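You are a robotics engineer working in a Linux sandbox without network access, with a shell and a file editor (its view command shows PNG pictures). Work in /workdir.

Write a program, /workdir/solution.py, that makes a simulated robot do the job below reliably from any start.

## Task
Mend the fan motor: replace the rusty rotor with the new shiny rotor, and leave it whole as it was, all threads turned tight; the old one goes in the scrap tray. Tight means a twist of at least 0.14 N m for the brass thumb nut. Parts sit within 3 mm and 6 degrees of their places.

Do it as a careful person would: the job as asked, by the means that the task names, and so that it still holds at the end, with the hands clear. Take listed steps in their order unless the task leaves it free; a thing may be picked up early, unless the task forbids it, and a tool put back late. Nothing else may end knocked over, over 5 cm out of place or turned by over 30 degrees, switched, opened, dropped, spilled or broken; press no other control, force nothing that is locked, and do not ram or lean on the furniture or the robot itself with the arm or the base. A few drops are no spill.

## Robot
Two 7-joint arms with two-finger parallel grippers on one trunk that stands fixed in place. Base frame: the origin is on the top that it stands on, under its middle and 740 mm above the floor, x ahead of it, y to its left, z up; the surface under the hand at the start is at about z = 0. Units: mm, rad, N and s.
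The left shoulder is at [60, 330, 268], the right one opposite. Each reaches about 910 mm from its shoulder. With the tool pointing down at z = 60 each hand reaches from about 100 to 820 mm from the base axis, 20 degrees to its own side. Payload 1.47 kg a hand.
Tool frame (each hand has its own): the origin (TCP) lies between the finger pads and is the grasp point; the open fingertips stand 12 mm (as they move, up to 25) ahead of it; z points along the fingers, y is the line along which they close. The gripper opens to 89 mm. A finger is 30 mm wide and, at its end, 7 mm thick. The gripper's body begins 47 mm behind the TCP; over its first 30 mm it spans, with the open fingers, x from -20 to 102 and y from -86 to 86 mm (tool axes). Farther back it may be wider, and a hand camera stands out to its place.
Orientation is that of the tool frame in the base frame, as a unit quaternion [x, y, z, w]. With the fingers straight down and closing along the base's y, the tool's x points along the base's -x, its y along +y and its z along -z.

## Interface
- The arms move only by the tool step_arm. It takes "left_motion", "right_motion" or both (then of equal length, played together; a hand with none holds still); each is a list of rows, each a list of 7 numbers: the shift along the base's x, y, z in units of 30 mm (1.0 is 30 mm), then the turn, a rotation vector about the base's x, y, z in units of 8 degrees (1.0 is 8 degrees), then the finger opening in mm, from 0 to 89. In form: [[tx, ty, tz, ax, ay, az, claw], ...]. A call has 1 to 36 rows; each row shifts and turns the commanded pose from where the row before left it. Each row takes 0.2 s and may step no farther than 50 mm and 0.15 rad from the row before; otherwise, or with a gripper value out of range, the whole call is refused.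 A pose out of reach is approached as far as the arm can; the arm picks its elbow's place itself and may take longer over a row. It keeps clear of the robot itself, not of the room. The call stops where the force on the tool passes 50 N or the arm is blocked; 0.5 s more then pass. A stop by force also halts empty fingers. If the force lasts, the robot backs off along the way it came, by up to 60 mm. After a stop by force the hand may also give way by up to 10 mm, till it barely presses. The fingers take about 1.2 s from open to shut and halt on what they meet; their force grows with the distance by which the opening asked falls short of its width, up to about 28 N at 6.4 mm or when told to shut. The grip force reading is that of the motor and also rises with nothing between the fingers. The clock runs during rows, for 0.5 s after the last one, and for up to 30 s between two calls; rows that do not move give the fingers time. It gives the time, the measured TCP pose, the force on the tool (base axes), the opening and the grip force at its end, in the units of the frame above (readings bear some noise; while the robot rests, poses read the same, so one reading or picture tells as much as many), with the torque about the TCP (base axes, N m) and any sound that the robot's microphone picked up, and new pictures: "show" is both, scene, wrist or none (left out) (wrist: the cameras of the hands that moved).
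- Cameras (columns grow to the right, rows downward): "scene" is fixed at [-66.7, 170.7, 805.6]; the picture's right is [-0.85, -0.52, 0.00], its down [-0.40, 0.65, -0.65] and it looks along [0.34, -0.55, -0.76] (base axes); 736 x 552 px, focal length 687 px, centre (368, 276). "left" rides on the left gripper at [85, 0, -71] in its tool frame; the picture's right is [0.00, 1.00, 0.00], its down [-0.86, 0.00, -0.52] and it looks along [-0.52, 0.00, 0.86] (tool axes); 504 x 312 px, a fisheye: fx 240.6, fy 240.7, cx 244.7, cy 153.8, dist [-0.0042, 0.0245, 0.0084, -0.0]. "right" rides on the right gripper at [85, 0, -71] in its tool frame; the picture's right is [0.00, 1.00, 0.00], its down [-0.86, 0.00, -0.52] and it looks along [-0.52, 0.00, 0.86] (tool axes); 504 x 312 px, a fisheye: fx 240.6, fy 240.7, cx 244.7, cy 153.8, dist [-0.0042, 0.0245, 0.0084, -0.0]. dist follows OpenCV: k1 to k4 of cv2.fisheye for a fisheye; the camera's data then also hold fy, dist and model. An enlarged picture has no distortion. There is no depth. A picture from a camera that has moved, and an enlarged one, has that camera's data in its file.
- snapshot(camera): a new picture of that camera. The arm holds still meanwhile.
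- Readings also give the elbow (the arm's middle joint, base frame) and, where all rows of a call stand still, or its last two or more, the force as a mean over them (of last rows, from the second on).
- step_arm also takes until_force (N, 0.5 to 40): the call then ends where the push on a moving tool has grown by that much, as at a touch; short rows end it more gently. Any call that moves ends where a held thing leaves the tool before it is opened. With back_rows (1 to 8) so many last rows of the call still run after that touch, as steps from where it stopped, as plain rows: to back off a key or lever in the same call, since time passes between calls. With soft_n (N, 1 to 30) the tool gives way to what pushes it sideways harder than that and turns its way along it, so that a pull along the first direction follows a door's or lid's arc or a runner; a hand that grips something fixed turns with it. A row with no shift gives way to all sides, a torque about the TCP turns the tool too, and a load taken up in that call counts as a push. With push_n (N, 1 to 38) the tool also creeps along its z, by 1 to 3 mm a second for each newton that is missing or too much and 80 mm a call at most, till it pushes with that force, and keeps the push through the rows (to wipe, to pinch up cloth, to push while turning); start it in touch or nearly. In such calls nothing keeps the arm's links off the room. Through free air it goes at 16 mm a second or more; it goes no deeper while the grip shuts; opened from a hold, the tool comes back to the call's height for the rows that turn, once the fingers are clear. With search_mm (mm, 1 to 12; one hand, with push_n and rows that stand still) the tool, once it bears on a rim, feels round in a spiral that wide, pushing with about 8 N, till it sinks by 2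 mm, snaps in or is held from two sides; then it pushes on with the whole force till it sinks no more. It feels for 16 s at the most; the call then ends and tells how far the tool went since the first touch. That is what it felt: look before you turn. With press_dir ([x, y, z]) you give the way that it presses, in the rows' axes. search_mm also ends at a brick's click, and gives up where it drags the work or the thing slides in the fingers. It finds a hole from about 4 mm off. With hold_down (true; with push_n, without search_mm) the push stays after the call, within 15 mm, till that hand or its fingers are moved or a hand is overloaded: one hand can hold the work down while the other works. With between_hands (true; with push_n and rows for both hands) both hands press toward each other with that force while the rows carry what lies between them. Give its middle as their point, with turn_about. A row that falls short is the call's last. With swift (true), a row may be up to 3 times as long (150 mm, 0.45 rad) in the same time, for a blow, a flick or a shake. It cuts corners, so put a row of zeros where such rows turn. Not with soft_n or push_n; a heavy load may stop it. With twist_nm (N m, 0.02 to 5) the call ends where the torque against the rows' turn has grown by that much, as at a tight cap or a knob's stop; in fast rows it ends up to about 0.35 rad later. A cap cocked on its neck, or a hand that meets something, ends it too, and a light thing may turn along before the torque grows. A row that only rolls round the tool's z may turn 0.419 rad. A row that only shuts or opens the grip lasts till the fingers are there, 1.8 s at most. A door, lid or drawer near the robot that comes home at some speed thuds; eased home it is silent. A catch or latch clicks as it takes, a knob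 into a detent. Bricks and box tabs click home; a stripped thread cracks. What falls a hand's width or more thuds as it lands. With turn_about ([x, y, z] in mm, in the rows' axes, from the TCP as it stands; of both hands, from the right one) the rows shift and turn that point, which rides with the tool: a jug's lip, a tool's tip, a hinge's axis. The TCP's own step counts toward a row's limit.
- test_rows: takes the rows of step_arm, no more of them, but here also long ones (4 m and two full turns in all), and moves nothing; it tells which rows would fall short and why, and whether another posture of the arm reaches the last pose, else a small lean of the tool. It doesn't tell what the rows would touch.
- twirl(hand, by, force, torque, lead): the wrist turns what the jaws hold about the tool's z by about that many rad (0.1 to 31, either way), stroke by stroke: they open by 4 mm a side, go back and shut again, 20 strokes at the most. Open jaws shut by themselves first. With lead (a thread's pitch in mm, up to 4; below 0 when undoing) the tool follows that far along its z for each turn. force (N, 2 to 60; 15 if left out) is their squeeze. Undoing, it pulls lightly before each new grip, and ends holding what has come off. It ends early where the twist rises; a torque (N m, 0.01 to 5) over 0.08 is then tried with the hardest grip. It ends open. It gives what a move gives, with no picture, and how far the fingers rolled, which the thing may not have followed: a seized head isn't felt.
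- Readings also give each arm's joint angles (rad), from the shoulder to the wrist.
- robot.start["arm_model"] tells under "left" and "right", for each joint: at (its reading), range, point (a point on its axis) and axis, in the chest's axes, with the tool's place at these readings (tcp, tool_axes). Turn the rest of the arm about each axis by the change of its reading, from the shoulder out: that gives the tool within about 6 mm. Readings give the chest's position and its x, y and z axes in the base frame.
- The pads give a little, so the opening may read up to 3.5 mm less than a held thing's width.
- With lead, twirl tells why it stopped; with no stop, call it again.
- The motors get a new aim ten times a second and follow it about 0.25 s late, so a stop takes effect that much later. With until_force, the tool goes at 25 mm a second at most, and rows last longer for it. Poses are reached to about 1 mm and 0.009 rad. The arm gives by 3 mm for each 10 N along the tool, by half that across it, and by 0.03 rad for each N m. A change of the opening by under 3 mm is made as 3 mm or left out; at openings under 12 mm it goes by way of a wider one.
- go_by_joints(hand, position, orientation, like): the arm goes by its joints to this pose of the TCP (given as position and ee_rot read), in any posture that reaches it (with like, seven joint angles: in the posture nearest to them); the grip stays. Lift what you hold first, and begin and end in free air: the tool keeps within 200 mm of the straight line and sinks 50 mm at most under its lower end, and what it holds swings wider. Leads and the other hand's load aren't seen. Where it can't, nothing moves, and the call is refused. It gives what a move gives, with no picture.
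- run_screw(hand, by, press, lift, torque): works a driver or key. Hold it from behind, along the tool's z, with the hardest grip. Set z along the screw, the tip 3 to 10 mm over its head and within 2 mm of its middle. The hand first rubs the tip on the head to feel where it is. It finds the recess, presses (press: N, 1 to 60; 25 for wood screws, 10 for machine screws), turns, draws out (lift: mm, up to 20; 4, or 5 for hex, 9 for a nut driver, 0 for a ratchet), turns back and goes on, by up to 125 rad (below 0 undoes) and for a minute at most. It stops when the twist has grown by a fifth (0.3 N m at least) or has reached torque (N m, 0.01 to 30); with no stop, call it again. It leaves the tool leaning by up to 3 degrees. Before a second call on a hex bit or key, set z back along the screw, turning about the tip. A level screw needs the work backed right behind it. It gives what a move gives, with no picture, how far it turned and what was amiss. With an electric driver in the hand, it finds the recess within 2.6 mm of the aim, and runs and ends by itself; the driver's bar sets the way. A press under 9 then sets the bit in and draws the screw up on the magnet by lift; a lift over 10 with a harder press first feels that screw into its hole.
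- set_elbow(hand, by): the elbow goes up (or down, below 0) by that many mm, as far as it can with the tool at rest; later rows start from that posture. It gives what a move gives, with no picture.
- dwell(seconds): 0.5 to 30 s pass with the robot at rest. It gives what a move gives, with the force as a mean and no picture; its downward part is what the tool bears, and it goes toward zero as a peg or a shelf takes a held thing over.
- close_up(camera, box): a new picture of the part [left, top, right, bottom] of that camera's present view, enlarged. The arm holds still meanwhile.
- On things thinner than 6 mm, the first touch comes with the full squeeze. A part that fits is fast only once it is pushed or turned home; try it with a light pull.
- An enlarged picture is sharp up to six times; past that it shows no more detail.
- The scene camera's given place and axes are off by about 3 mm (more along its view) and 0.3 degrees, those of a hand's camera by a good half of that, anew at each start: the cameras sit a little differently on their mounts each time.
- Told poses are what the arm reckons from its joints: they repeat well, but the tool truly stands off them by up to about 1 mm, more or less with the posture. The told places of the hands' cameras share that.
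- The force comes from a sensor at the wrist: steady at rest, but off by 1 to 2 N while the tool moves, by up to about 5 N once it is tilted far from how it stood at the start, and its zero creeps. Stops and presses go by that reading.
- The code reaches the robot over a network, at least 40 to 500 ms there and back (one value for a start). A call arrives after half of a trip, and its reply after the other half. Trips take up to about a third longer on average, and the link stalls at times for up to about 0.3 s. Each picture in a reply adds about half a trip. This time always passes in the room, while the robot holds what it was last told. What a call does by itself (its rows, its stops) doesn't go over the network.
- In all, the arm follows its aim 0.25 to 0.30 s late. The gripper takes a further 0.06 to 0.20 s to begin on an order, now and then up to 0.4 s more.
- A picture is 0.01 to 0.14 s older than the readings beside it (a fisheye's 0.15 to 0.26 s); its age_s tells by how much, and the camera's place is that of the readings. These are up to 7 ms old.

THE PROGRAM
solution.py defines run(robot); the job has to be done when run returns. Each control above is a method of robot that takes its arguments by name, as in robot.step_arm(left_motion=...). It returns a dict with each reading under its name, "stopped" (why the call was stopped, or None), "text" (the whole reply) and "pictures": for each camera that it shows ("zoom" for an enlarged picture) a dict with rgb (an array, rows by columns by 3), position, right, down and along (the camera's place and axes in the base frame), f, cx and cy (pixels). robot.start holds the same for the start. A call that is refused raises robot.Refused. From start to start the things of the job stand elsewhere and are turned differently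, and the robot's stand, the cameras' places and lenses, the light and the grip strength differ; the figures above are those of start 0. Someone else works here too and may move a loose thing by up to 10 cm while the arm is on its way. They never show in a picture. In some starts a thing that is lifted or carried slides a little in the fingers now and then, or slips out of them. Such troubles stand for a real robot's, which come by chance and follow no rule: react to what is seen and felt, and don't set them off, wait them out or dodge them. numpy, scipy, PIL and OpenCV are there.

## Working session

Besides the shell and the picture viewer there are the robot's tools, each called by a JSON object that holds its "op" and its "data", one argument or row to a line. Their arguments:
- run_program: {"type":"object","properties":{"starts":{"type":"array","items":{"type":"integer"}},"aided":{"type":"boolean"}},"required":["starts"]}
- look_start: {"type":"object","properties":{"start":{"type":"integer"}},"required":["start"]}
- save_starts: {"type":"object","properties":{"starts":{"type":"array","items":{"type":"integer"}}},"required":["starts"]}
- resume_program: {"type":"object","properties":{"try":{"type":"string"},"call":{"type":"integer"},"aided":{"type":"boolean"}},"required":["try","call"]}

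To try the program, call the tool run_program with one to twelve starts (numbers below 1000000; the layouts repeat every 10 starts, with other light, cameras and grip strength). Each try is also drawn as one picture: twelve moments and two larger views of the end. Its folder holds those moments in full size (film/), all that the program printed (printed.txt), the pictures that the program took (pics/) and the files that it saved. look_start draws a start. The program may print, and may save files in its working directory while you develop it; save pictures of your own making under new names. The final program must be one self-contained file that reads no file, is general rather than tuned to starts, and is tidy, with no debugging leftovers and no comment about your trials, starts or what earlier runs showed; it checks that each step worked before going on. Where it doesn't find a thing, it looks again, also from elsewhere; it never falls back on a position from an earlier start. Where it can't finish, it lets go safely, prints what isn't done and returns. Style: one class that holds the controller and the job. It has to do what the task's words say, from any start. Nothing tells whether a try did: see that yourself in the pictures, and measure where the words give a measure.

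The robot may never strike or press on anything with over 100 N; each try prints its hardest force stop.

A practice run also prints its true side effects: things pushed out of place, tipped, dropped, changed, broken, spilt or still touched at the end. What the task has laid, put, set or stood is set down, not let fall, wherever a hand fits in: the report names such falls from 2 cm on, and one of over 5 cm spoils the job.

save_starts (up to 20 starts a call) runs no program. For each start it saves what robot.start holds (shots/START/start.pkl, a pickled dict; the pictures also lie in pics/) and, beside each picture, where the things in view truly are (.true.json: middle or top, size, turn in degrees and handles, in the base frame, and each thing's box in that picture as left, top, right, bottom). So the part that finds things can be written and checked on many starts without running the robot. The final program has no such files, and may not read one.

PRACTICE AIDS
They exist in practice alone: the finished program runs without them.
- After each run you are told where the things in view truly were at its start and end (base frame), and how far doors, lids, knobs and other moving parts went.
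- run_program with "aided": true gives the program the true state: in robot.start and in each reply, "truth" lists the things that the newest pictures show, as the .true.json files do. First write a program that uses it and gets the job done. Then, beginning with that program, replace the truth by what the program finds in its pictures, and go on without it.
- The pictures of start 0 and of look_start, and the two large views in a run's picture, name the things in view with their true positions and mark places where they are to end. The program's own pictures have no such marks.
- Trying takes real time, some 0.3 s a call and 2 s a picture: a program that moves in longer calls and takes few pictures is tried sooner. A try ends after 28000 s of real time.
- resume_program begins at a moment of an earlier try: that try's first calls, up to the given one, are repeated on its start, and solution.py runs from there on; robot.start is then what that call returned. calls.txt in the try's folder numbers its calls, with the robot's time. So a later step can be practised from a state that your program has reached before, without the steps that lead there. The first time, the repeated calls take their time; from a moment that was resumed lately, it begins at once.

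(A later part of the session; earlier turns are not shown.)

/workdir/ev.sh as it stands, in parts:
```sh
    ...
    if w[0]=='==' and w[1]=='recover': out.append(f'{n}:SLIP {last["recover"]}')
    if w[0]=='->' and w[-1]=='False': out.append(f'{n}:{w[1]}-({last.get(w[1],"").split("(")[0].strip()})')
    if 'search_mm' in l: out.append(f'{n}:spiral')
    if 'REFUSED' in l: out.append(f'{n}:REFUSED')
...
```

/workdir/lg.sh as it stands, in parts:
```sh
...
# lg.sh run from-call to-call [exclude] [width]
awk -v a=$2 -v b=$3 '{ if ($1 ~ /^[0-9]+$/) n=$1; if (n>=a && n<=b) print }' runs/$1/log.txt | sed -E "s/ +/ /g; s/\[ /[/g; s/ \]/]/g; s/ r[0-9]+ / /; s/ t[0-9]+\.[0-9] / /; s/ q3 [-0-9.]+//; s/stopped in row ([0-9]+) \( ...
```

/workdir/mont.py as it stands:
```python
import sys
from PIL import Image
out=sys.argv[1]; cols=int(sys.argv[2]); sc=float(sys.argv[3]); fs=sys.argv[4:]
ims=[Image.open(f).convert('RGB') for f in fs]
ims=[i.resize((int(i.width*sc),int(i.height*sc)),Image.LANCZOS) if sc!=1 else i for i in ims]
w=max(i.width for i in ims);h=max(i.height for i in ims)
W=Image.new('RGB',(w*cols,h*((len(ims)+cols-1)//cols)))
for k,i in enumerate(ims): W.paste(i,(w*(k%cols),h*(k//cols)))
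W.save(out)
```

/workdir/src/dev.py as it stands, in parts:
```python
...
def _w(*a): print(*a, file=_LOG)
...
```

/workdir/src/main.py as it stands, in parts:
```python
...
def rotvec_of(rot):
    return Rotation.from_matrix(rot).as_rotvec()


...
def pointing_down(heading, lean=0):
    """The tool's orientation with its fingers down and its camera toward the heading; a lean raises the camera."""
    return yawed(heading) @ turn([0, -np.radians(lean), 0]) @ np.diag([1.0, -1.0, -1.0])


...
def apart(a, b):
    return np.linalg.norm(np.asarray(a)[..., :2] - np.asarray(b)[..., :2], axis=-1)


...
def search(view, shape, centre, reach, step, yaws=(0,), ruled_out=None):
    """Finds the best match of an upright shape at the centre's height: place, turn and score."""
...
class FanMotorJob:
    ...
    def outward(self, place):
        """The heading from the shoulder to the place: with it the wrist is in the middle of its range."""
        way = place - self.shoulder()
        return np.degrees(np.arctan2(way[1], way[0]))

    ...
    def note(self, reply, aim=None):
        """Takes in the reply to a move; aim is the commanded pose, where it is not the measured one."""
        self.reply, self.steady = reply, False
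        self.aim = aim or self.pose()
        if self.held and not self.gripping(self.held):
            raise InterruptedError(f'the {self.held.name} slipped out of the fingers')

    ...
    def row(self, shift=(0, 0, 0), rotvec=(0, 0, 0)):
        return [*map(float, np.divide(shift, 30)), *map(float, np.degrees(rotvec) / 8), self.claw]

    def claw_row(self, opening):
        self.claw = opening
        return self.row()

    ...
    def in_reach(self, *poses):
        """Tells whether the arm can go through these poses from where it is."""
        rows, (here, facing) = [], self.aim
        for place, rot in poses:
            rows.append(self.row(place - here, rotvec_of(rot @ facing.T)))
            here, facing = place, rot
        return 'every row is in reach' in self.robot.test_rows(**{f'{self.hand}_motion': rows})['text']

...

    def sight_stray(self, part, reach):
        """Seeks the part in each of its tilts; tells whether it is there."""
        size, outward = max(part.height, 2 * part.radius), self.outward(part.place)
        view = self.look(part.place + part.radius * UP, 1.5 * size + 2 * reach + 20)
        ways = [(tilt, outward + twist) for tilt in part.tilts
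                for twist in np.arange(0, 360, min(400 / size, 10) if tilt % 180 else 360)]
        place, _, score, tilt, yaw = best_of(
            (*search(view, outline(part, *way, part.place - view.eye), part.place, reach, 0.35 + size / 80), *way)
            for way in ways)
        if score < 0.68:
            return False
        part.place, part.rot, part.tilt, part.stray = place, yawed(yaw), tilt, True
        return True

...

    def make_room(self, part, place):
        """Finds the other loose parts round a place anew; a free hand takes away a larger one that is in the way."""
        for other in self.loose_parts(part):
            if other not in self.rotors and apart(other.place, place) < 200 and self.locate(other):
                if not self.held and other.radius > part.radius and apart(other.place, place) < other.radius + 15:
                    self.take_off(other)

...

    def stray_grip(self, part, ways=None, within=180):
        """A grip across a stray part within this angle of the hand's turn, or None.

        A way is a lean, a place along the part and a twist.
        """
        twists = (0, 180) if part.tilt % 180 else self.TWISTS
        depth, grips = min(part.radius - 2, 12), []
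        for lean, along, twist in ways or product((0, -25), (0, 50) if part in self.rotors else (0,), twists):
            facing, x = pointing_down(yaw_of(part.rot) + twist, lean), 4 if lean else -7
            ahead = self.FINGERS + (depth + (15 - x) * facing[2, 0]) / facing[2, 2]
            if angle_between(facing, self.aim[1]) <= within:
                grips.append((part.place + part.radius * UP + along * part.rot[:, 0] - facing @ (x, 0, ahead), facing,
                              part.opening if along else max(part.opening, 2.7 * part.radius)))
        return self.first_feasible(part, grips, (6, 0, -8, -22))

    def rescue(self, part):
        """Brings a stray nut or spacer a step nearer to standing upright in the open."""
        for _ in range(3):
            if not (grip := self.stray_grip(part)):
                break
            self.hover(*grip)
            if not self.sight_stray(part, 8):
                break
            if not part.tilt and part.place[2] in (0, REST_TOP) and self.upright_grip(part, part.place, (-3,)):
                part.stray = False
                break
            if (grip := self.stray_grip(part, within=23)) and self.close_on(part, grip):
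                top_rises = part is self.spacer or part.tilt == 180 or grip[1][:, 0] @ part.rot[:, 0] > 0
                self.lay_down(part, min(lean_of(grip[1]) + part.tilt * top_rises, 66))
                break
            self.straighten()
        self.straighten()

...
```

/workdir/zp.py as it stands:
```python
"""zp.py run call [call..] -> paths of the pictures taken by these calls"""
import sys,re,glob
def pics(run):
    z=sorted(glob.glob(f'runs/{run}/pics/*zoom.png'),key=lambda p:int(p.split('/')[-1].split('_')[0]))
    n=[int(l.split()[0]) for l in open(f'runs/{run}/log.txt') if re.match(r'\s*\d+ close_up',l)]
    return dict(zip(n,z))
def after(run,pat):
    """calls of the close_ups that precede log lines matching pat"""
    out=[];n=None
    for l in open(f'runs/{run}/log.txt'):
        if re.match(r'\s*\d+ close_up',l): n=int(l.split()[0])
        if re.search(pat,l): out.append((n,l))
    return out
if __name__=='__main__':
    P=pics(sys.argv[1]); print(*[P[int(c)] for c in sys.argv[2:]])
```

View /workdir/tmp/m.png

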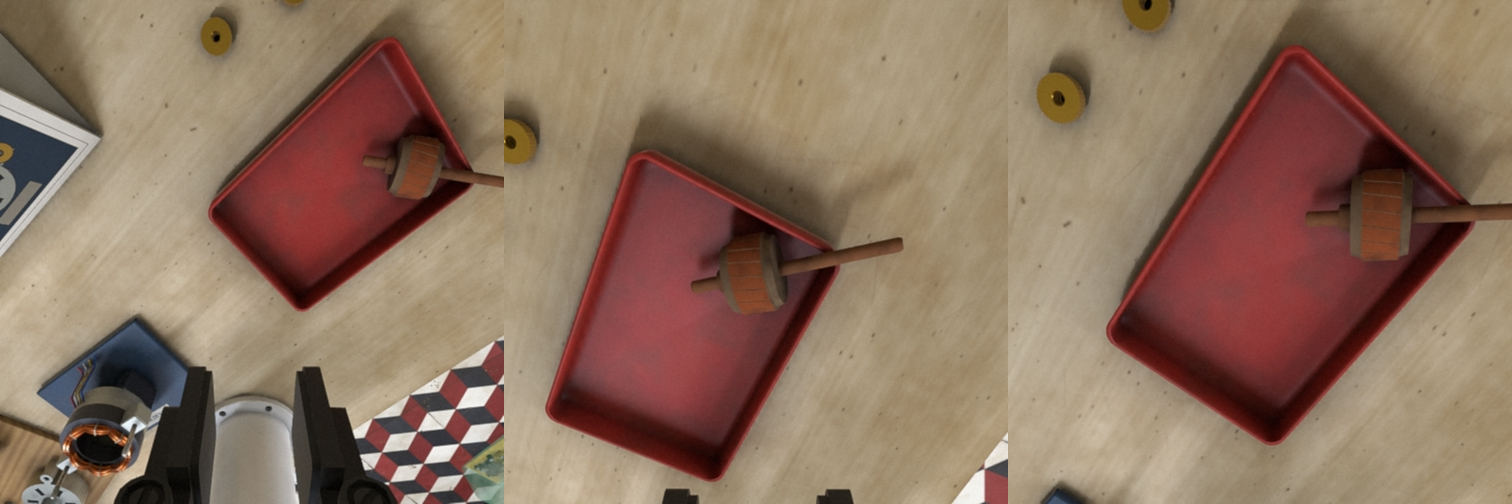

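```bash
cd /workdir && cat > src/drop.py <<'E'

# ---- practice only: opens the fingers on the way, to exercise the recovery
import random as _random
_swing0 = FanMotorJob.swing
_DROPS = {}
def _swing(self, place):
    part = self.held
    if part is not None and not part.stray and apart(place, self.aim[0]) > 60:
        key = (part.name, _PHASE[0])
        rng = _random.Random(repr((key, round(self.robot.start['pictures']['scene']['position'][0], 1), self.robot.n)))
        if key not in _DROPS and rng.random() < _P.get(part.name.split()[-1], 0):
            _DROPS[key] = 1
            way = place - self.aim[0]; n = int(np.linalg.norm(way) / 25) + 1
            rot = rotvec_of(pointing_down(self.outward(place)) @ self.aim[1].T)
            k = rng.randint(1, n)
            rows = [self.row(way / n, rot / n * min(1, 0.14 * n / max(np.linalg.norm(rot), 1e-6))) for _ in range(min(k + 2, n))] + [self.row()] * 2
            rows = [r[:6] + [0 if i < k else part.width + 10] for i, r in enumerate(rows)]
            _w('== DROP', part.name, k, 'of', n)
            self.robot.step_arm(**{self.hand + '_motion': rows})
            self.note(self.robot.step_arm(**{self.hand + '_motion': [self.claw_row(0)]}))
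    return _swing0(self, place)
FanMotorJob.swing = _swing
_PHASE = [None]
_persist0 = FanMotorJob.persist
def _persist(self, step, part):
    _PHASE[0] = getattr(step, '__name__', '') + str(self.robot.n)
    n = len(_DROPS); _persist0(self, step, part)
    if len(_DROPS) > n: _w('== RECOVERED', part.name)
FanMotorJob.persist = _persist
_print0 = print
def print(*a, **k):
    if 'slipped out' not in str(a[0]) or 'file' in k: _print0(*a, **k)
_P = {'nut': 0.5, 'cover': 0.4, 'spacer': 0.6, 'rotor': 0.7}
E
cat > mk.sh <<'E'
#!/bin/bash
cd /workdir
if [ "$1" = final ]; then cp src/main.py solution.py; elif [ "$1" = drop ]; then cat src/main.py src/dev.py src/drop.py > solution.py; else cat src/main.py src/dev.py > solution.py; fi
python -m py_compile solution.py && wc -l solution.py
E
cat mkres.py; cat tmp/xlib.py; grep "go_b" runs/038_start140/log.txt | sed -n 8,16p | cut -c1-80; grep -B2 "go_b" runs/038_start140/log.txt | grep -v " T \w" | sed -n 20,40p | cut -c1-80
```

```text
"""mkres.py RUN  |  mkres.py experiment.py RUN:CALL ... : builds solution.py that resumes with the job's state at those calls"""
import sys, pickle, zlib, base64
if len(sys.argv) < 3: print(' '.join('%d:%s(%s)' % k for k in pickle.load(open(f'runs/{sys.argv[1]}/states.pkl', 'rb'))[0])); sys.exit()
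out = []
for a in sys.argv[2:]:
    run, n = a.split(':'); n = int(n)
    states, start = pickle.load(open(f'runs/{run}/states.pkl', 'rb'))
    key = [k for k in states if k[0] == n][0]
    refused = k = 0
    for l in open(f'runs/{run}/log.txt'):
        w = l.split()
        if w and w[0].isdigit(): k = int(w[0])
        if 'REFUSED' in l and k < n: refused += 1
    t = [float(l.split()[1]) for l in open(f'runs/{run}/calls.txt') if l.split()[0] == str(n)][0]
    out.append((t, n, states[key], start)); print(run, key, 'call', n, t)
blob = base64.b64encode(zlib.compress(pickle.dumps(out), 9))
open('solution.py', 'w').write(open('src/main.py').read() + open('src/dev.py').read() + f'_RESUME = {blob!r}\n' + open(sys.argv[1]).read())
def _drop(self, part, place, height, heading=None, lean=0):
    place = at_height(place, 0)
    self.travel(place)
    heading = self.outward(place) + (heading or 0)
    self.roll_to(heading)
    self.reach(self.aim[0], pointing_down(heading, lean))
    self.move(at_height(place, height), pace=25)
    _w('#### DROP', part.name)
    self.recover()
def _try(self, step, part):
    try: self.persist(step, part); print('ok', part.name, self.robot.n)
    except RuntimeError as e: print(e, self.robot.n); self.let_go()
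    59 go_b t106.2 r301 [270.1 109.7 279.7] yaw64.4/tilt0.2 F [ 0.1  0.2 -0.1] T
    65 go_b t118.8 r323 [ 206.8 -288.   279.6] yaw16.0/tilt0.4 F [0.1 0.2 0.2] T
    95 go_b t196.5 r555 [ 359.9 -619.8  279.9] yaw-44.0/tilt0.4 F [ 0.   0.3 -0.
   100 go_b t207.1 r576 [ 206.4 -287.5  280.1] yaw16.0/tilt0.3 F [0.  0.1 0.3] T
   111 go_b t222.1 r615 [215.8 -32.3 279.8] yaw62.5/tilt0.2 F [ 0.3  0.2 -0.7] T
   115 go_b t224.2 r622 [189.4 -29.8 280.4] yaw66.3/tilt0.2 F [ 0.1  0.3 -0.4] T
   120 go_b t234.2 r643 [ 206.6 -289.   279.7] yaw15.5/tilt0.3 F [0.  0.4 0. ] T
   131 go_b t250.3 r679 [215.1 -32.2 280.2] yaw62.4/tilt0.2 F [0.  0.2 0.2] T [-
   135 go_b t252.7 r686 [ 139.6 -100.1  279.9] yaw70.5/tilt0.0 F [0.1 0.2 0.3] T
--
    54 step4 t99.8 r286 [ 208.6 -239.7  279.9] yaw170.9/tilt0.2 F [0.  0.  0.2] 
    55 go_b t102.8 r292 [215.7 -32.8 279.4] yaw62.4/tilt0.3 F [-0.1  0.1 -0.2] T
--
      -> upright_grip => ([270. 110.  28.] yaw109.5/tilt0.0 32)
      -> choose_spot => ([270. 110.  28.] yaw109.5/tilt0.0 32)
    59 go_b t106.2 r301 [270.1 109.7 279.7] yaw64.4/tilt0.2 F [ 0.1  0.2 -0.1] T
--
== unscrew second nut
== visit_motor
    65 go_b t118.8 r323 [ 206.8 -288.   279.6] yaw16.0/tilt0.4 F [0.1 0.2 0.2] T
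--
    94 step4 t193.6 r548 [ 207.3 -337.5  280.7] yaw136.6/tilt0.5 F [ 0.   0.1 -0
    95 go_b t196.5 r555 [ 359.9 -619.8  279.9] yaw-44.0/tilt0.4 F [ 0.   0.3 -0.
--
== take_from_motor cover
== visit_motor
   100 go_b t207.1 r576 [ 206.4 -287.5  280.1] yaw16.0/tilt0.3 F [0.  0.1 0.3] T
--
   110 step3 t220.3 r610 [ 207.5 -289.5  280.4] yaw16.1/tilt0.5 F [ 0.   0.2 -0.
   111 go_b t222.1 r615 [215.8 -32.3 279.8] yaw62.5/tilt0.2 F [ 0.3  0.2 -0.7] T
```

```bash
cd /workdir && sed -i 's|np.linalg.norm(way) / 25|np.linalg.norm(way) / 45|' src/drop.py && ./mk.sh drop
```

```text
1471 solution.py
```

{"op": "run_program", "data": {
  "starts": [150,151,152,153,154,155,156,157,158,159],
  "aided": true
}}

```text
start 150: the program ran to its end; ended at 521 s after 324 calls; force stops 0; side effects: none; picture: runs/039_start150/film.png
truly, at the start (base frame, mm): fan motor body middle [207.0, -288.0, 63.0], turned -92.0 degrees; shiny rotor middle [272.0, -86.0, 75.0], turned -88.0 degrees; motor end cover middle [207.0, -288.0, 111.0], turned -92.0 degrees; brass thumb nut middle [209.0, -241.0, 122.0], turned -92.0 degrees; brass thumb nut middle [206.0, -336.0, 122.0], turned -92.0 degrees; rusty rotor middle [207.0, -288.0, 103.0], turned -92.0 degrees; scrap tray top [231.0, -563.0, 4.0], turned -109.0 degrees; blue work t-shirt middle [464.0, 145.0, 43.0], its own corners (two of the hem, then the upper outer ends) [[587.0, 86.0, 2.0], [471.0, 148.0, 1.0], [486.0, 278.0, 1.0], [481.0, 35.0, 1.0]], the middle of its top edge [345.0, 170.0, 4.0], 14% lying open; fan motor leaflet middle [473.0, -287.0, 133.0], turned -84.0 degrees; motor parts rest middle [215.0, -34.0, 15.0], turned -88.0 degrees; scrap tray middle [231.0, -563.0, 16.0], turned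 -109.0 degrees
truly, at the end (base frame, mm): fan motor body middle [207.0, -289.0, 63.0], turned -92.0 degrees; shiny rotor middle [272.0, -86.0, 75.0], turned -88.0 degrees; motor end cover middle [207.0, -289.0, 111.0], turned -92.0 degrees; brass thumb nut middle [339.0, -631.0, 8.0], turned -59.0 degrees; brass thumb nut middle [193.0, -348.0, 20.0], turned 116.0 degrees; rusty rotor middle [207.0, -289.0, 103.0], turned -92.0 degrees; scrap tray top [231.0, -563.0, 4.0], turned -109.0 degrees; fan motor leaflet middle [475.0, -287.0, 133.0], turned -83.0 degrees; scrap tray middle [231.0, -563.0, 16.0], turned -109.0 degrees; motor parts rest middle [215.0, -34.0, 15.0], turned -88.0 degrees; blue work t-shirt middle [464.0, 145.0, 43.0], its own corners (two of the hem, then the upper outer ends) [[587.0, 86.0, 2.0], [471.0, 148.0, 1.0], [486.0, 278.0, 1.0], [481.0, 35.0, 1.0]], the middle of its top edge [345.0, 170.0, 4.0], 14% lying open
Stopped: the second nut cannot be picked up. Not done: take off the second nut, take off the cover, take off the spacer, scrap the rusty rotor, fit the shiny rotor, fit the spacer, fit the cover, screw on the second nut, screw on the first nut
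calls 324 t 520.5 real 1216

start 151: the program ran to its end; ended at 611 s after 309 calls; force stops 0; side effects: none; picture: runs/039_start151/film.png
truly, at the start (base frame, mm): fan motor body middle [189.0, -61.0, 63.0], turned -91.0 degrees; shiny rotor middle [203.0, 101.0, 75.0], turned -85.0 degrees; motor end cover middle [189.0, -61.0, 111.0], turned -91.0 degrees; brass thumb nut middle [191.0, -13.0, 122.0], turned -91.0 degrees; brass thumb nut middle [188.0, -109.0, 122.0], turned -91.0 degrees; rusty rotor middle [189.0, -61.0, 103.0], turned -91.0 degrees; scrap tray top [250.0, -376.0, 4.0], turned -84.0 degrees; fan motor leaflet middle [422.0, -18.0, 133.0], turned -80.0 degrees; scrap tray middle [250.0, -376.0, 16.0], turned -84.0 degrees
truly, at the end (base frame, mm): fan motor body middle [189.0, -61.0, 63.0], turned -91.0 degrees; shiny rotor middle [203.0, 101.0, 75.0], turned -85.0 degrees; motor end cover middle [189.0, -62.0, 111.0], turned -91.0 degrees; brass thumb nut middle [370.0, -410.0, 8.0], turned 110.0 degrees; brass thumb nut middle [307.0, -445.0, 15.0], turned -55.0 degrees; rusty rotor middle [189.0, -61.0, 103.0], turned -91.0 degrees; scrap tray top [252.0, -376.0, 4.0], turned -85.0 degrees; scrap tray middle [252.0, -376.0, 16.0], turned -85.0 degrees; blue work t-shirt middle [436.0, 358.0, 43.0], its own corners (two of the hem, then the upper outer ends) [[560.0, 302.0, 2.0], [442.0, 360.0, 1.0], [454.0, 491.0, 1.0], [456.0, 247.0, 1.0]], the middle of its top edge [316.0, 379.0, 4.0], 14% lying open
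Stopped: the second nut cannot be picked up. Not done: take off the second nut, take off the cover, take off the spacer, scrap the rusty rotor, fit the shiny rotor, fit the spacer, fit the cover, screw on the second nut, screw on the first nut
calls 309 t 610.4 real 1226

start 152: the program ran to its end; ended at 294 s after 163 calls; force stops 0; side effects: none; picture: runs/039_start152/film.png
truly, at the start (base frame, mm): fan motor body middle [261.0, -281.0, 63.0], turned -86.0 degrees; shiny rotor middle [268.0, -54.0, 75.0], turned -76.0 degrees; motor end cover middle [261.0, -281.0, 111.0], turned -86.0 degrees; brass thumb nut middle [258.0, -234.0, 122.0], turned -86.0 degrees; brass thumb nut middle [265.0, -329.0, 122.0], turned -86.0 degrees; rusty rotor middle [261.0, -281.0, 103.0], turned -86.0 degrees; scrap tray top [269.0, -518.0, 4.0], turned -81.0 degrees; fan motor leaflet middle [465.0, -229.0, 133.0], turned -82.0 degrees; blue work t-shirt middle [457.0, 137.0, 43.0], its own corners (two of the hem, then the upper outer ends) [[582.0, 83.0, 2.0], [463.0, 140.0, 1.0], [474.0, 271.0, 1.0], [478.0, 27.0, 1.0]], the middle of its top edge [338.0, 157.0, 4.0], 14% lying open; scrap tray middle [269.0, -518.0, 16.0], turned -81.0 degrees; motor parts rest middle [201.0, -15.0, 15.0], turned -76.0 degrees
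truly, at the end (base frame, mm): fan motor body middle [261.0, -282.0, 63.0], turned -86.0 degrees; shiny rotor middle [268.0, -54.0, 75.0], turned -76.0 degrees; motor end cover middle [261.0, -282.0, 111.0], turned -86.0 degrees; brass thumb nut middle [171.0, -611.0, 8.0], turned 126.0 degrees; brass thumb nut middle [286.0, -111.0, 11.0], turned -98.0 degrees; rusty rotor middle [261.0, -282.0, 103.0], turned -86.0 degrees; scrap tray top [269.0, -518.0, 4.0], turned -81.0 degrees; scrap tray middle [269.0, -518.0, 16.0], turned -81.0 degrees; blue work t-shirt middle [457.0, 137.0, 43.0], its own corners (two of the hem, then the upper outer ends) [[582.0, 83.0, 2.0], [463.0, 140.0, 1.0], [474.0, 271.0, 1.0], [478.0, 27.0, 1.0]], the middle of its top edge [338.0, 157.0, 4.0], 14% lying open
Stopped: the second nut is not to be seen. Not done: take off the second nut, take off the cover, take off the spacer, scrap the rusty rotor, fit the shiny rotor, fit the spacer, fit the cover, screw on the second nut, screw on the first nut
calls 163 t 294.1 real 734

start 153: the program ran to its end; ended at 384 s after 233 calls; force stops 0; side effects: fm nut on the floor; picture: runs/039_start153/film.png
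truly, at the start (base frame, mm): fan motor body middle [185.0, -146.0, 63.0], turned -70.0 degrees; shiny rotor middle [251.0, 100.0, 75.0], turned -87.0 degrees; motor end cover middle [185.0, -146.0, 111.0], turned -70.0 degrees; brass thumb nut middle [168.0, -101.0, 122.0], turned -70.0 degrees; brass thumb nut middle [201.0, -191.0, 122.0], turned -70.0 degrees; rusty rotor middle [185.0, -146.0, 103.0], turned -70.0 degrees; scrap tray top [192.0, -399.0, 4.0], turned -89.0 degrees; fan motor leaflet middle [430.0, -140.0, 133.0], turned -96.0 degrees
truly, at the end (base frame, mm): fan motor body middle [184.0, -146.0, 63.0], turned -70.0 degrees; shiny rotor middle [251.0, 100.0, 75.0], turned -87.0 degrees; motor end cover middle [184.0, -146.0, 111.0], turned -70.0 degrees; brass thumb nut middle [240.0, -19.0, 8.0], turned -73.0 degrees; brass thumb nut middle [14.0, 2903.0, -730.0], turned -26.0 degrees; rusty rotor middle [184.0, -146.0, 103.0], turned -70.0 degrees; scrap tray top [192.0, -400.0, 4.0], turned -89.0 degrees; fan motor leaflet middle [430.0, -140.0, 133.0], turned -96.0 degrees; scrap tray middle [192.0, -400.0, 16.0], turned -89.0 degrees; motor parts rest middle [192.0, 152.0, 15.0], turned -87.0 degrees; blue work t-shirt middle [481.0, 287.0, 43.0], its own corners (two of the hem, then the upper outer ends) [[596.0, 214.0, 2.0], [487.0, 289.0, 1.0], [518.0, 417.0, 1.0], [485.0, 175.0, 1.0]], the middle of its top edge [366.0, 325.0, 4.0], 14% lying open
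Stopped: the second nut cannot be picked up. Not done: take off the second nut, take off the cover, take off the spacer, scrap the rusty rotor, fit the shiny rotor, fit the spacer, fit the cover, screw on the second nut, screw on the first nut
calls 233 t 384.4 real 948

start 154: the program ran to its end; ended at 658 s after 360 calls; force stops 0; side effects: none; picture: runs/039_start154/film.png
truly, at the start (base frame, mm): fan motor body middle [219.0, 93.0, 63.0], turned -84.0 degrees; shiny rotor middle [286.0, 328.0, 75.0], turned -94.0 degrees; motor end cover middle [219.0, 93.0, 111.0], turned -84.0 degrees; brass thumb nut middle [214.0, 141.0, 122.0], turned -84.0 degrees; brass thumb nut middle [225.0, 45.0, 122.0], turned -84.0 degrees; rusty rotor middle [219.0, 93.0, 103.0], turned -84.0 degrees; scrap tray top [186.0, -169.0, 4.0], turned -93.0 degrees; fan motor leaflet middle [451.0, 85.0, 133.0], turned -94.0 degrees; motor parts rest middle [235.0, 387.0, 15.0], turned -94.0 degrees; blue work t-shirt middle [518.0, 467.0, 43.0], its own corners (two of the hem, then the upper outer ends) [[629.0, 387.0, 2.0], [525.0, 468.0, 1.0], [562.0, 594.0, 1.0], [516.0, 355.0, 1.0]], the middle of its top edge [405.0, 511.0, 4.0], 14% lying open; scrap tray middle [186.0, -169.0, 16.0], turned -93.0 degrees
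truly, at the end (base frame, mm): fan motor body middle [219.0, 93.0, 63.0], turned -84.0 degrees; shiny rotor middle [286.0, 328.0, 75.0], turned -94.0 degrees; motor end cover middle [219.0, 93.0, 111.0], turned -84.0 degrees; brass thumb nut middle [201.0, 660.0, 8.0], turned -176.0 degrees; brass thumb nut middle [289.0, 414.0, 18.0], turned 79.0 degrees; rusty rotor middle [219.0, 93.0, 103.0], turned -84.0 degrees; scrap tray top [186.0, -169.0, 4.0], turned -93.0 degrees; motor parts rest middle [235.0, 387.0, 15.0], turned -94.0 degrees; blue work t-shirt middle [518.0, 467.0, 43.0], its own corners (two of the hem, then the upper outer ends) [[629.0, 387.0, 2.0], [525.0, 468.0, 1.0], [562.0, 594.0, 1.0], [516.0, 355.0, 1.0]], the middle of its top edge [405.0, 511.0, 4.0], 14% lying open; fan motor leaflet middle [451.0, 85.0, 133.0], turned -94.0 degrees
Stopped: the second nut cannot be picked up. Not done: take off the second nut, take off the cover, take off the spacer, scrap the rusty rotor, fit the shiny rotor, fit the spacer, fit the cover, screw on the second nut, screw on the first nut
calls 360 t 657.9 real 1317

start 155: the program ran to its end; ended at 745 s after 521 calls; force stops 0; side effects: fm rotor old was dropped, not set down; picture: runs/039_start155/film.png
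truly, at the start (base frame, mm): fan motor body middle [210.0, -261.0, 63.0], turned -92.0 degrees; shiny rotor middle [257.0, -70.0, 75.0], turned -70.0 degrees; motor end cover middle [210.0, -261.0, 111.0], turned -92.0 degrees; brass thumb nut middle [212.0, -213.0, 122.0], turned -92.0 degrees; brass thumb nut middle [209.0, -309.0, 122.0], turned -92.0 degrees; rusty rotor middle [210.0, -261.0, 103.0], turned -92.0 degrees; scrap tray top [253.0, -564.0, 4.0], turned -86.0 degrees; scrap tray middle [253.0, -564.0, 16.0], turned -86.0 degrees; fan motor leaflet middle [485.0, -229.0, 133.0], turned -87.0 degrees; blue work t-shirt middle [443.0, 166.0, 43.0], its own corners (two of the hem, then the upper outer ends) [[568.0, 113.0, 2.0], [449.0, 169.0, 1.0], [458.0, 300.0, 1.0], [466.0, 56.0, 1.0]], the middle of its top edge [323.0, 185.0, 4.0], 14% lying open; motor parts rest middle [186.0, -37.0, 15.0], turned -70.0 degrees
truly, at the end (base frame, mm): fan motor body middle [210.0, -261.0, 63.0], turned -93.0 degrees; shiny rotor middle [211.0, -233.0, 127.0], turned -131.0 degrees; nylon spacer middle [170.0, 29.0, 18.0], turned -17.0 degrees; motor end cover middle [150.0, -69.0, 31.0], turned -78.0 degrees; brass thumb nut middle [290.0, 69.0, 8.0], turned -147.0 degrees; brass thumb nut middle [391.0, -560.0, 8.0], turned 8.0 degrees; rusty rotor middle [250.0, -561.0, 26.0], turned 4.0 degrees; scrap tray top [254.0, -575.0, 4.0], turned -86.0 degrees; scrap tray middle [254.0, -575.0, 16.0], turned -86.0 degrees; blue work t-shirt middle [443.0, 166.0, 43.0], its own corners (two of the hem, then the upper outer ends) [[568.0, 113.0, 2.0], [449.0, 169.0, 1.0], [458.0, 300.0, 1.0], [466.0, 56.0, 1.0]], the middle of its top edge [323.0, 185.0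, 4.0], 14% lying open
Stopped: the shiny rotor is not to be seen. Not done: fit the shiny rotor, fit the spacer, fit the cover, screw on the second nut, screw on the first nut
calls 521 t 745.3 real 1601

start 156: the program ran to its end; ended at 1072 s after 709 calls; force stops 0; side effects: none; picture: runs/039_start156/film.png
truly, at the start (base frame, mm): fan motor body middle [252.0, -264.0, 63.0], turned -78.0 degrees; shiny rotor middle [240.0, -85.0, 75.0], turned -90.0 degrees; motor end cover middle [252.0, -264.0, 111.0], turned -78.0 degrees; brass thumb nut middle [242.0, -217.0, 122.0], turned -78.0 degrees; brass thumb nut middle [262.0, -311.0, 122.0], turned -78.0 degrees; rusty rotor middle [252.0, -264.0, 103.0], turned -78.0 degrees; scrap tray top [281.0, -554.0, 4.0], turned -91.0 degrees; blue work t-shirt middle [462.0, 152.0, 43.0], its own corners (two of the hem, then the upper outer ends) [[586.0, 96.0, 2.0], [468.0, 155.0, 1.0], [480.0, 285.0, 1.0], [482.0, 42.0, 1.0]], the middle of its top edge [343.0, 174.0, 4.0], 14% lying open; scrap tray middle [281.0, -554.0, 16.0], turned -91.0 degrees; fan motor leaflet middle [456.0, -293.0, 133.0], turned -88.0 degrees; motor parts rest middle [185.0, -30.0, 15.0], turned -90.0 degrees
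truly, at the end (base frame, mm): fan motor body middle [252.0, -265.0, 63.0], turned -79.0 degrees; shiny rotor middle [252.0, -265.0, 103.0], turned 9.0 degrees; nylon spacer middle [305.0, -347.0, 8.0], turned -118.0 degrees; motor end cover middle [141.0, -79.0, 31.0], turned -41.0 degrees; brass thumb nut middle [321.0, -10.0, 8.0], turned 5.0 degrees; brass thumb nut middle [180.0, 29.0, 18.0], turned -68.0 degrees; rusty rotor middle [281.0, -541.0, 26.0], turned 179.0 degrees; scrap tray top [281.0, -554.0, 4.0], turned -91.0 degrees; fan motor leaflet middle [483.0, -290.0, 133.0], turned -91.0 degrees; scrap tray middle [281.0, -554.0, 16.0], turned -91.0 degrees; blue work t-shirt middle [462.0, 152.0, 43.0], its own corners (two of the hem, then the upper outer ends) [[586.0, 96.0, 2.0], [468.0, 155.0, 1.0], [480.0, 285.0, 1.0], [482.0, 42.0, 1.0]], the middle of its top edge [343.0, 174.0, 4.0], 14% lying open; motor parts rest middle [185.0, -30.0, 15.0], turned -90.0 degrees
Stopped: the spacer cannot be picked up. Not done: fit the spacer, fit the cover, screw on the second nut, screw on the first nut
calls 709 t 1072.5 real 2173

start 157: the program ran to its end; ended at 748 s after 450 calls; force stops 0; side effects: none; picture: runs/039_start157/film.png
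truly, at the start (base frame, mm): fan motor body middle [205.0, -322.0, 63.0], turned -78.0 degrees; shiny rotor middle [229.0, -110.0, 75.0], turned -87.0 degrees; motor end cover middle [205.0, -322.0, 111.0], turned -78.0 degrees; brass thumb nut middle [194.0, -275.0, 122.0], turned -78.0 degrees; brass thumb nut middle [215.0, -368.0, 122.0], turned -78.0 degrees; rusty rotor middle [205.0, -322.0, 103.0], turned -78.0 degrees; scrap tray top [202.0, -551.0, 4.0], turned -66.0 degrees; blue work t-shirt middle [473.0, 119.0, 43.0], its own corners (two of the hem, then the upper outer ends) [[592.0, 53.0, 2.0], [479.0, 121.0, 1.0], [501.0, 250.0, 1.0], [484.0, 7.0, 1.0]], the middle of its top edge [355.0, 150.0, 4.0], 14% lying open; scrap tray middle [202.0, -551.0, 16.0], turned -66.0 degrees; fan motor leaflet middle [470.0, -298.0, 133.0], turned -73.0 degrees
truly, at the end (base frame, mm): fan motor body middle [204.0, -322.0, 63.0], turned -77.0 degrees; shiny rotor middle [189.0, -338.0, 103.0], turned -37.0 degrees; nylon spacer middle [180.0, 21.0, 18.0], turned -83.0 degrees; motor end cover middle [131.0, -79.0, 31.0], turned -135.0 degrees; brass thumb nut middle [302.0, 11.0, 8.0], turned 33.0 degrees; brass thumb nut middle [311.0, -41.0, 8.0], turned -97.0 degrees; rusty rotor middle [208.0, -562.0, 26.0], turned -156.0 degrees; scrap tray top [202.0, -551.0, 4.0], turned -66.0 degrees; scrap tray middle [202.0, -551.0, 16.0], turned -66.0 degrees; fan motor leaflet middle [503.0, -296.0, 133.0], turned -80.0 degrees; motor parts rest middle [171.0, -57.0, 15.0], turned -87.0 degrees; blue work t-shirt middle [473.0, 119.0, 43.0], its own corners (two of the hem, then the upper outer ends) [[592.0, 53.0, 2.0], [479.0, 121.0, 1.0], [501.0, 250.0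, 1.0], [484.0, 7.0, 1.0]], the middle of its top edge [355.0, 150.0, 4.0], 14% lying open
Stopped: the shiny rotor cannot be picked up. Not done: fit the shiny rotor, fit the spacer, fit the cover, screw on the second nut, screw on the first nut
calls 450 t 747.7 real 1621

start 158: the program ran to its end; ended at 183 s after 135 calls; force stops 0; side effects: none; picture: runs/039_start158/film.png
truly, at the start (base frame, mm): fan motor body middle [232.0, -304.0, 63.0], turned -104.0 degrees; shiny rotor middle [263.0, -70.0, 75.0], turned -77.0 degrees; motor end cover middle [232.0, -304.0, 111.0], turned -104.0 degrees; brass thumb nut middle [243.0, -257.0, 122.0], turned -104.0 degrees; brass thumb nut middle [220.0, -350.0, 122.0], turned -104.0 degrees; rusty rotor middle [232.0, -304.0, 103.0], turned -104.0 degrees; scrap tray top [231.0, -517.0, 4.0], turned -87.0 degrees; blue work t-shirt middle [458.0, 138.0, 43.0], its own corners (two of the hem, then the upper outer ends) [[583.0, 84.0, 2.0], [464.0, 141.0, 1.0], [475.0, 272.0, 1.0], [480.0, 28.0, 1.0]], the middle of its top edge [338.0, 158.0, 4.0], 14% lying open; fan motor leaflet middle [470.0, -291.0, 133.0], turned -81.0 degrees; motor parts rest middle [197.0, -28.0, 15.0], turned -77.0 degrees; scrap tray middle [231.0, -517.0, 16.0], turned -87.0 degrees
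truly, at the end (base frame, mm): fan motor body middle [232.0, -304.0, 63.0], turned -104.0 degrees; shiny rotor middle [263.0, -70.0, 75.0], turned -77.0 degrees; motor end cover middle [232.0, -304.0, 111.0], turned -104.0 degrees; brass thumb nut middle [500.0, -509.0, 9.0], turned -175.0 degrees; brass thumb nut middle [221.0, -350.0, 122.0], turned -104.0 degrees; rusty rotor middle [232.0, -304.0, 103.0], turned -104.0 degrees; scrap tray top [231.0, -517.0, 4.0], turned -87.0 degrees; fan motor leaflet middle [470.0, -291.0, 133.0], turned -81.0 degrees; scrap tray middle [231.0, -517.0, 16.0], turned -87.0 degrees; motor parts rest middle [197.0, -28.0, 15.0], turned -77.0 degrees; blue work t-shirt middle [458.0, 138.0, 43.0], its own corners (two of the hem, then the upper outer ends) [[583.0, 84.0, 2.0], [464.0, 141.0, 1.0], [475.0, 272.0, 1.0], [480.0, 28.0, 1.0]], the middle of its top edge [338.0, 158.0, 4.0], 14% lying open
Stopped: the first nut cannot be picked up. Not done: take off the first nut, take off the second nut, take off the cover, take off the spacer, scrap the rusty rotor, fit the shiny rotor, fit the spacer, fit the cover, screw on the second nut, screw on the first nut
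calls 135 t 183.1 real 447

start 159: the program ran to its end; ended at 790 s after 436 calls; force stops 0; side effects: none; picture: runs/039_start159/film.png
truly, at the start (base frame, mm): fan motor body middle [226.0, 43.0, 63.0], turned -112.0 degrees; shiny rotor middle [277.0, 247.0, 75.0], turned -92.0 degrees; motor end cover middle [226.0, 43.0, 111.0], turned -112.0 degrees; brass thumb nut middle [245.0, 88.0, 122.0], turned -112.0 degrees; brass thumb nut middle [208.0, -1.0, 122.0], turned -112.0 degrees; rusty rotor middle [226.0, 43.0, 103.0], turned -112.0 degrees; scrap tray top [169.0, -186.0, 4.0], turned -90.0 degrees; fan motor leaflet middle [459.0, 43.0, 133.0], turned -99.0 degrees; motor parts rest middle [224.0, 305.0, 15.0], turned -92.0 degrees
truly, at the end (base frame, mm): fan motor body middle [226.0, 44.0, 63.0], turned -112.0 degrees; shiny rotor middle [277.0, 247.0, 75.0], turned -92.0 degrees; motor end cover middle [226.0, 44.0, 111.0], turned -112.0 degrees; brass thumb nut middle [160.0, 610.0, 8.0], turned -58.0 degrees; brass thumb nut middle [388.0, 275.0, 11.0], turned 127.0 degrees; rusty rotor middle [226.0, 44.0, 103.0], turned -112.0 degrees; scrap tray top [169.0, -186.0, 4.0], turned -90.0 degrees; blue work t-shirt middle [516.0, 434.0, 43.0], its own corners (two of the hem, then the upper outer ends) [[626.0, 354.0, 2.0], [522.0, 435.0, 1.0], [560.0, 561.0, 1.0], [513.0, 322.0, 1.0]], the middle of its top edge [403.0, 479.0, 3.0], 14% lying open; motor parts rest middle [224.0, 305.0, 15.0], turned -92.0 degrees; fan motor leaflet middle [466.0, 39.0, 133.0], turned -100.0 degrees
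Stopped: the second nut cannot be picked up. Not done: take off the second nut, take off the cover, take off the spacer, scrap the rusty rotor, fit the shiny rotor, fit the spacer, fit the cover, screw on the second nut, screw on the first nut
calls 434 t 789.9 real 1546
```

```bash
cd /workdir && cat > tmp/drops.py <<'E'
import glob,re,sys
key={'nut':'brass thumb nut','cover':'motor end cover','spacer':'nylon spacer'}
for d in sorted(glob.glob('runs/'+sys.argv[1]+'_start*')):
    L=open(d+'/log.txt').read().split('\n'); n=0; cur=None
    def flush(res):
        global cur
        if cur: print(d[-3:],cur['n'],cur['name'],cur['k'],'hand',cur.get('hand'),'->',cur.get('T'),res,n-cur['n'])
        cur=None
    for l in L:
        w=l.split()
        if w and w[0].isdigit():
            n=int(w[0])
            if cur and 'hand' not in cur and '[' in l: cur['hand']=tuple(int(float(v)) for v in re.search(r'\[([^]]*)\]',l)[1].split())
        if l.startswith('== DROP'):
            flush('again'); m=re.match(r'== DROP (.*) (\d+) of (\d+)',l); cur=dict(n=n,name=m[1],k=m[2]+'/'+m[3])
        if cur and w and w[0]=='T' and key.get(cur['name'].split()[-1],cur['name']) in l and not cur.get('fix'): cur['T']=l[l.index('('):]
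        if cur and l.startswith('== close_on'): cur['fix']=1
        if l.startswith('== RECOVERED'): flush('ok')
    flush('FAIL')
E
python tmp/drops.py 039
```

```text
150 56 first nut 4/5 hand (340, -629, 279) -> None ok 115
150 201 second nut 3/9 hand (314, -505, 280) -> (339,-631,8,-59,0) (193,-348,20,116,180) FAIL 123
151 94 second nut 3/5 hand (287, -293, 279) -> (370,-410,8,110,0) (307,-445,15,-55,90) FAIL 215
152 90 second nut 1/7 hand (326, -438, 279) -> (171,-611,8,126,0) (286,-111,11,-98,90) FAIL 73
153 60 first nut 3/4 hand (239, -20, 279) -> (235,-19,11,-150,90) (201,-191,122,-70,0) ok 72
154 57 first nut 5/7 hand (268, 429, 279) -> (232,398,18,-62,180) (225,45,122,-84,0) ok 88
154 176 second nut 4/4 hand (288, 353, 280) -> (201,660,8,-176,0) (289,414,18,79,180) FAIL 184
155 60 first nut 2/4 hand (290, 69, 279) -> (260,155,8,-154,0) (209,-308,122,-92,0) ok 78
155 167 second nut 1/7 hand (286, -416, 280) -> (290,69,8,-147,0) (263,-386,8,-3,0) ok 52
155 230 cover 2/6 hand (194, -110, 280) -> (198,-121,31,-62,0) ok 27
155 268 spacer 3/6 hand (189, -73, 280) -> (192,-89,18,-49,0) ok 86
155 363 rusty rotor 5/7 hand (256, -561, 280) -> (259,-596,26,-178,90) ok 35
155 412 shiny rotor 5/5 hand (210, -260, 279) -> (211,-233,127,-131,54) FAIL 109
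156 54 first nut 3/5 hand (184, -28, 280) -> (183,-63,18,34,180) (261,-311,122,-78,0) ok 85
156 213 spacer 5/6 hand (184, -29, 279) -> (186,-31,18,-42,0) ok 28
156 280 shiny rotor 3/5 hand (251, -265, 280) -> (311,-108,22,2,90) ok 292
156 587 spacer 6/6 hand (251, -264, 279) -> (305,-347,8,-119,90) FAIL 122
157 98 second nut 4/4 hand (310, -40, 280) -> (302,11,8,33,0) (368,-99,11,12,90) ok 162
157 271 cover 6/6 hand (171, -55, 280) -> (169,-33,31,-19,0) ok 39
157 372 shiny rotor 4/5 hand (203, -321, 280) -> (189,-338,103,-37,90) FAIL 78
158 57 first nut 3/5 hand (379, -629, 281) -> (500,-509,9,-175,171) (221,-350,122,-104,0) FAIL 78
159 59 first nut 1/4 hand (260, 188, 279) -> (204,334,18,83,180) (208,-1,122,-112,0) ok 101
159 191 second nut 4/4 hand (288, 304, 280) -> (160,610,8,-58,0) (388,275,11,127,90) FAIL 243
```

```bash
cd /workdir && cat > tmp/rs.py <<'E'
"""rs.py RUN from to : compact story of a recovery"""
import sys,re
run,a,b=sys.argv[1],int(sys.argv[2]),int(sys.argv[3]); n=0; out=[]; lastT={}
def nums(s): return re.sub(r'(-?\d+)\.\d*(?=[\s\]/)]|$)',r'\1',re.sub(r'\s+',' ',s)).replace('[ ','[').replace(' ]',']')
prev=''
for l in open(f'runs/{run}/log.txt'):
    w=l.split()
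    if not w: continue
    if w[0].isdigit(): n=int(w[0])
    if not a<=n<=b: continue
    if w[0]=='==' and w[1] in('locate','lay_down','recover','DROP','make_room','RECOVERED'): out.append(f'\n{n}:{w[1]}'+(' '+w[-1] if w[1]=='lay_down' else ''))
    elif w[:2]==['->','best'] : prev=l
    elif w[:2]==['->','sight_stray']:
        m=re.search(r'\((\[.*\]) yaw\S+ (\S+) (\S+) (\S+)\)',prev); out.append(f'{n}:stray{"+" if w[-1]=="True" else "-"}{nums(m[1])}{m[2]}'+(f' t{m[3]} y{float(m[4]):.0f}' if w[-1]=='True' else ''))
    elif w[:2]==['->','sight'] and w[-1]=='True': out.append('sight+')
    elif w[:2]==['->','stray_grip'] or w[:2]==['->','upright_grip']: out.append(w[1][0]+'grip'+nums(l.split('=>')[1]).strip())
    elif w[:2]==['->','close_on']: out.append('close'+('+' if w[-1]=='True' else '-'))
    elif w[0].isdigit() and w[1]=='test' and 'every row' not in l: out.append('x')
    elif w[0].isdigit() and 'stopped in' in l: out.append('touch@%d'%float(re.search(r'\[([^]]*)\]',l)[1].split()[2]))
    elif w[0]=='T':
        k=l.split('(')[0]; v=set(re.findall(r'\([^)]*\)',l)); new=v-lastT.get(k,set()); first=k not in lastT; lastT[k]=v
        new=[x for x in new if int(x.split(',')[2])<45 or 'leaflet' in k or 'body' in k]
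        if new and (not first or len(sys.argv)>4): out.append('T'+w[2][:4]+''.join(new))
print(' '.join(out).replace('x x','xx').replace('x x','xx'))
E
python tmp/rs.py 039_start154 176 400 | cut -c1-330; python tmp/rs.py 039_start159 191 440 | cut -c1-330
```

```text
176:DROP Tthum(289,414,18,79,180) 
178:recover 
180:locate 184:stray-[266 352 10]0.22 191:stray-[267 352 10]0.22 201:stray-[217 99 115]0.43 208:stray-[207 110 10]0.68 sight+ sgrip([297 412 37] yaw-15/tilt0 32) 221:stray+[288 414 10]0.97 t180 y20 sgrip([295 415 37] yaw5/tilt0 32) touch@54 Tthum(289,414,17,79,180) close- Tthum(289,414,18,79,180) sgrip([292 408 37] yaw-54/tilt0 
251:make_room 
251:locate sight+ sgrip([291 407 37] yaw-84/tilt0 32) 261:stray-[289 410 10]0.56 
263:locate sight+ sgrip([291 407 37] yaw-84/tilt0 32) 273:stray-[289 410 10]0.60 
275:locate sight+ sgrip([291 407 37] yaw-84/tilt0 32) 285:stray-[289 410 10]0.59 
287:locate sight+ sgrip([291 407 37] yaw-84/tilt0 32) 297:stray-[289 410 10]0.55 
299:locate sight+ sgrip([291 407 37] yaw-84/tilt0 32) 309:stray-[289 409 10]0.55 
311:locate sight+ sgrip([291 407 37] yaw-84/tilt0 32) 321:stray-[289 410 10]0.62 
323:locate sight+ sgrip([291 407 37] yaw-84/tilt0 32) 333:stray-[289 410 10]0.64 
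335:locate sight+ sgrip([291 407 37] yaw-84/tilt0 32) 345:stray-[289 410 10]0.58 
347:locate sight+ sgrip([291 407 37] yaw-84/tilt0 32) 357:stray-[289 410 10]0.59

191:DROP Tthum(371,292,11,-44,90) Tthum(388,275,11,127,90) 
193:recover 
195:locate 199:stray-[279 323 10]0.06 206:stray-[279 318 10]0.06 sight+ sgrip([388 281 31] yaw120/tilt25 32) 219:stray+[391 274 0]0.83 t90 y41 sgrip([396 278 27] yaw40/tilt0 32) 228:stray+[390 276 0]0.87 t90 y40 sgrip([395 281 27] yaw40/tilt0 32) touch@62 close- sgrip([385 271 27] yaw-139/tilt0 32) 240:stray+[390 276 0]0.82 t48 
243:make_room 
243:locate 247:stray+[390 277 0]0.88 t90 y41 sgrip([385 272 27] yaw-139/tilt0 32) 254:stray+[390 276 0]0.84 t48 y261 sgrip([389 269 27] yaw-99/tilt0 32) 263:stray+[390 277 0]0.89 t90 y41 sgrip([385 273 27] yaw-139/tilt0 32) 272:stray+[390 276 0]0.84 t48 y261 
275:locate sight+ sgrip([386 279 31] yaw141/tilt25 32) 285:stray+[393 275 0]0.79 t90 y41 sgrip([387 271 27] yaw-139/tilt0 32) 294:stray+[390 276 0]0.83 t48 y251 sgrip([388 269 27] yaw-109/tilt0 32) 303:stray+[391 277 0]0.84 t90 y41 
306:locate sight+ sgrip([387 281 31] yaw130/tilt25 32) 316:stray+[391 276 0]0.75 t90 y41 sgrip([385 272 27] yaw-139/tilt0 32) 325:stray+[391 276 0]0.81 t90 y41 sgrip([385 272 27] yaw-139/tilt0 32) touch@49 Tmoto(461,41,133,-99,0) close- sgrip([387 273 31] yaw-139/tilt25 32) 337:stray+[391 277 0]0.77 t90 y41 sgrip([387 274 31] ya
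343:make_room 
343:locate sight+ sgrip([388 281 31] yaw115/tilt25 32) 353:stray+[390 275 0]0.78 t90 y41 sgrip([394 279 31] yaw40/tilt25 32) 362:stray+[390 276 0]0.77 t90 y31 sgrip([394 279 31] yaw30/tilt25 32) touch@49 Tmoto(466,39,133,-100,0) close- 
368:make_room 
368:locate sight+ sgrip([388 281 31] yaw120/tilt25 32) 378:stray+[390 276 0]0.84 t90 y31 
381:locate sight+ sgrip([387 281 31] yaw120/tilt25 32) 391:stray+[389 276 0]0.87 t90 y41 
394:locate sight+ sgrip([387 281 31] yaw130/tilt25 32) 404:stray+[392 275 0]0.78 t90 y31 
407:locate sight+ sgrip([388 281 31] yaw121/tilt25 32) 417:stray+[390 276 0]0.85 t90 y41 
420:locate sight+ sgrip([387 280 31] yaw130/tilt25 32) 430:stray+[391 277 0]0.76 t90 y41
```

```bash
cd /workdir && python mont.py tmp/m.png 4 0.75 $(python zp.py 039_start154 221 261) $(python zp.py 039_start159 219 228 240) $(python zp.py 039_start152 $(grep close_up runs/039_start152/log.txt | awk '$1>90{print $1}' | sed -n '9p')) $(python zp.py 039_start156 $(grep close_up runs/039_start156/log.txt | tail -1 | awk '{print $1}'))  $(python zp.py 039_start158 $(grep close_up runs/039_start158/log.txt | tail -1 | awk '{print $1}')); python tmp/rs.py 039_start156 587 710 | cut -c1-300 | head -8; python tmp/rs.py 039_start158 57 140 | cut -c1-300 | head -6; python tmp/rs.py 039_start150 56 171 | cut -c1-400
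```

```text
587:DROP Tspac(305,-347,8,-119,90) 
589:recover close- close- 
619:locate 624:stray-[266 -257 10]0.68 631:stray-[265 -257 10]0.60 638:stray+[304 -346 0]0.98 t90 y156 sgrip([310 -349 27] yaw-23/tilt0 28) 645:stray+[303 -346 0]0.85 t90 y156 sgrip([310 -349 27] yaw-24/tilt0 28) touch@37 close- Tspac(305,-347,8,-118,90) sgrip([309 -349 31] yaw-24/tilt25 28) 657:str
663:make_room 
663:locate 667:stray+[304 -346 0]0.98 t90 y156 
668:locate 672:stray+[304 -346 0]0.99 t90 y156 
673:locate 677:stray+[304 -346 0]0.99 t90 y156 

57:DROP Tthum(500,-509,9,-175,171) 
59:recover 
61:locate 65:stray-[396 -636 0]0.09 76:stray-[396 -637 0]0.10 86:stray-[225 -305 115]0.43 93:stray-[200 -383 10]0.28 97:stray+[211 -307 10]0.71 t90 y189 
98:locate sight+ 
102:locate sight+ 

56:DROP 
58:recover 
60:locate 64:stray-[341 -627 0]0.09 75:stray-[341 -626 0]0.08 85:stray-[199 -288 115]0.46 sight+ sgrip([374 -466 27] yaw-45/tilt0 32) 105:stray+[369 -461 0]0.94 t180 y-23 sgrip([372 -467 27] yaw-68/tilt0 32) touch@27 Tthum(369,-462,8,-144,180) close+ 
109:lay_down 66 Tthum(370,-463,33,-144,180) x touch@26 Tthum(103,-570,13,-75,114) Tthum(77,-578,8,-98,0) 
123:locate 127:stray-[78 -578 0]0.68 136:stray-[78 -578 0]0.60 sight+ sgrip([83 -577 27] yaw0/tilt0 32) 149:stray+[76 -577 0]0.98 t0 y-86 ugrip([76 -577 28] yaw-86/tilt0 32) 
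152:locate sight+ ugrip([77 -577 28] yaw-86/tilt0 32) sight+ close+ Tthum(77,-578,32,-98,0) ugrip([340 -630 28] yaw-47/tilt0 32) touch@28 Tthum(339,-630,8,-59,0) Tthum(339,-631,8,-59,0) 
171:RECOVERED
```

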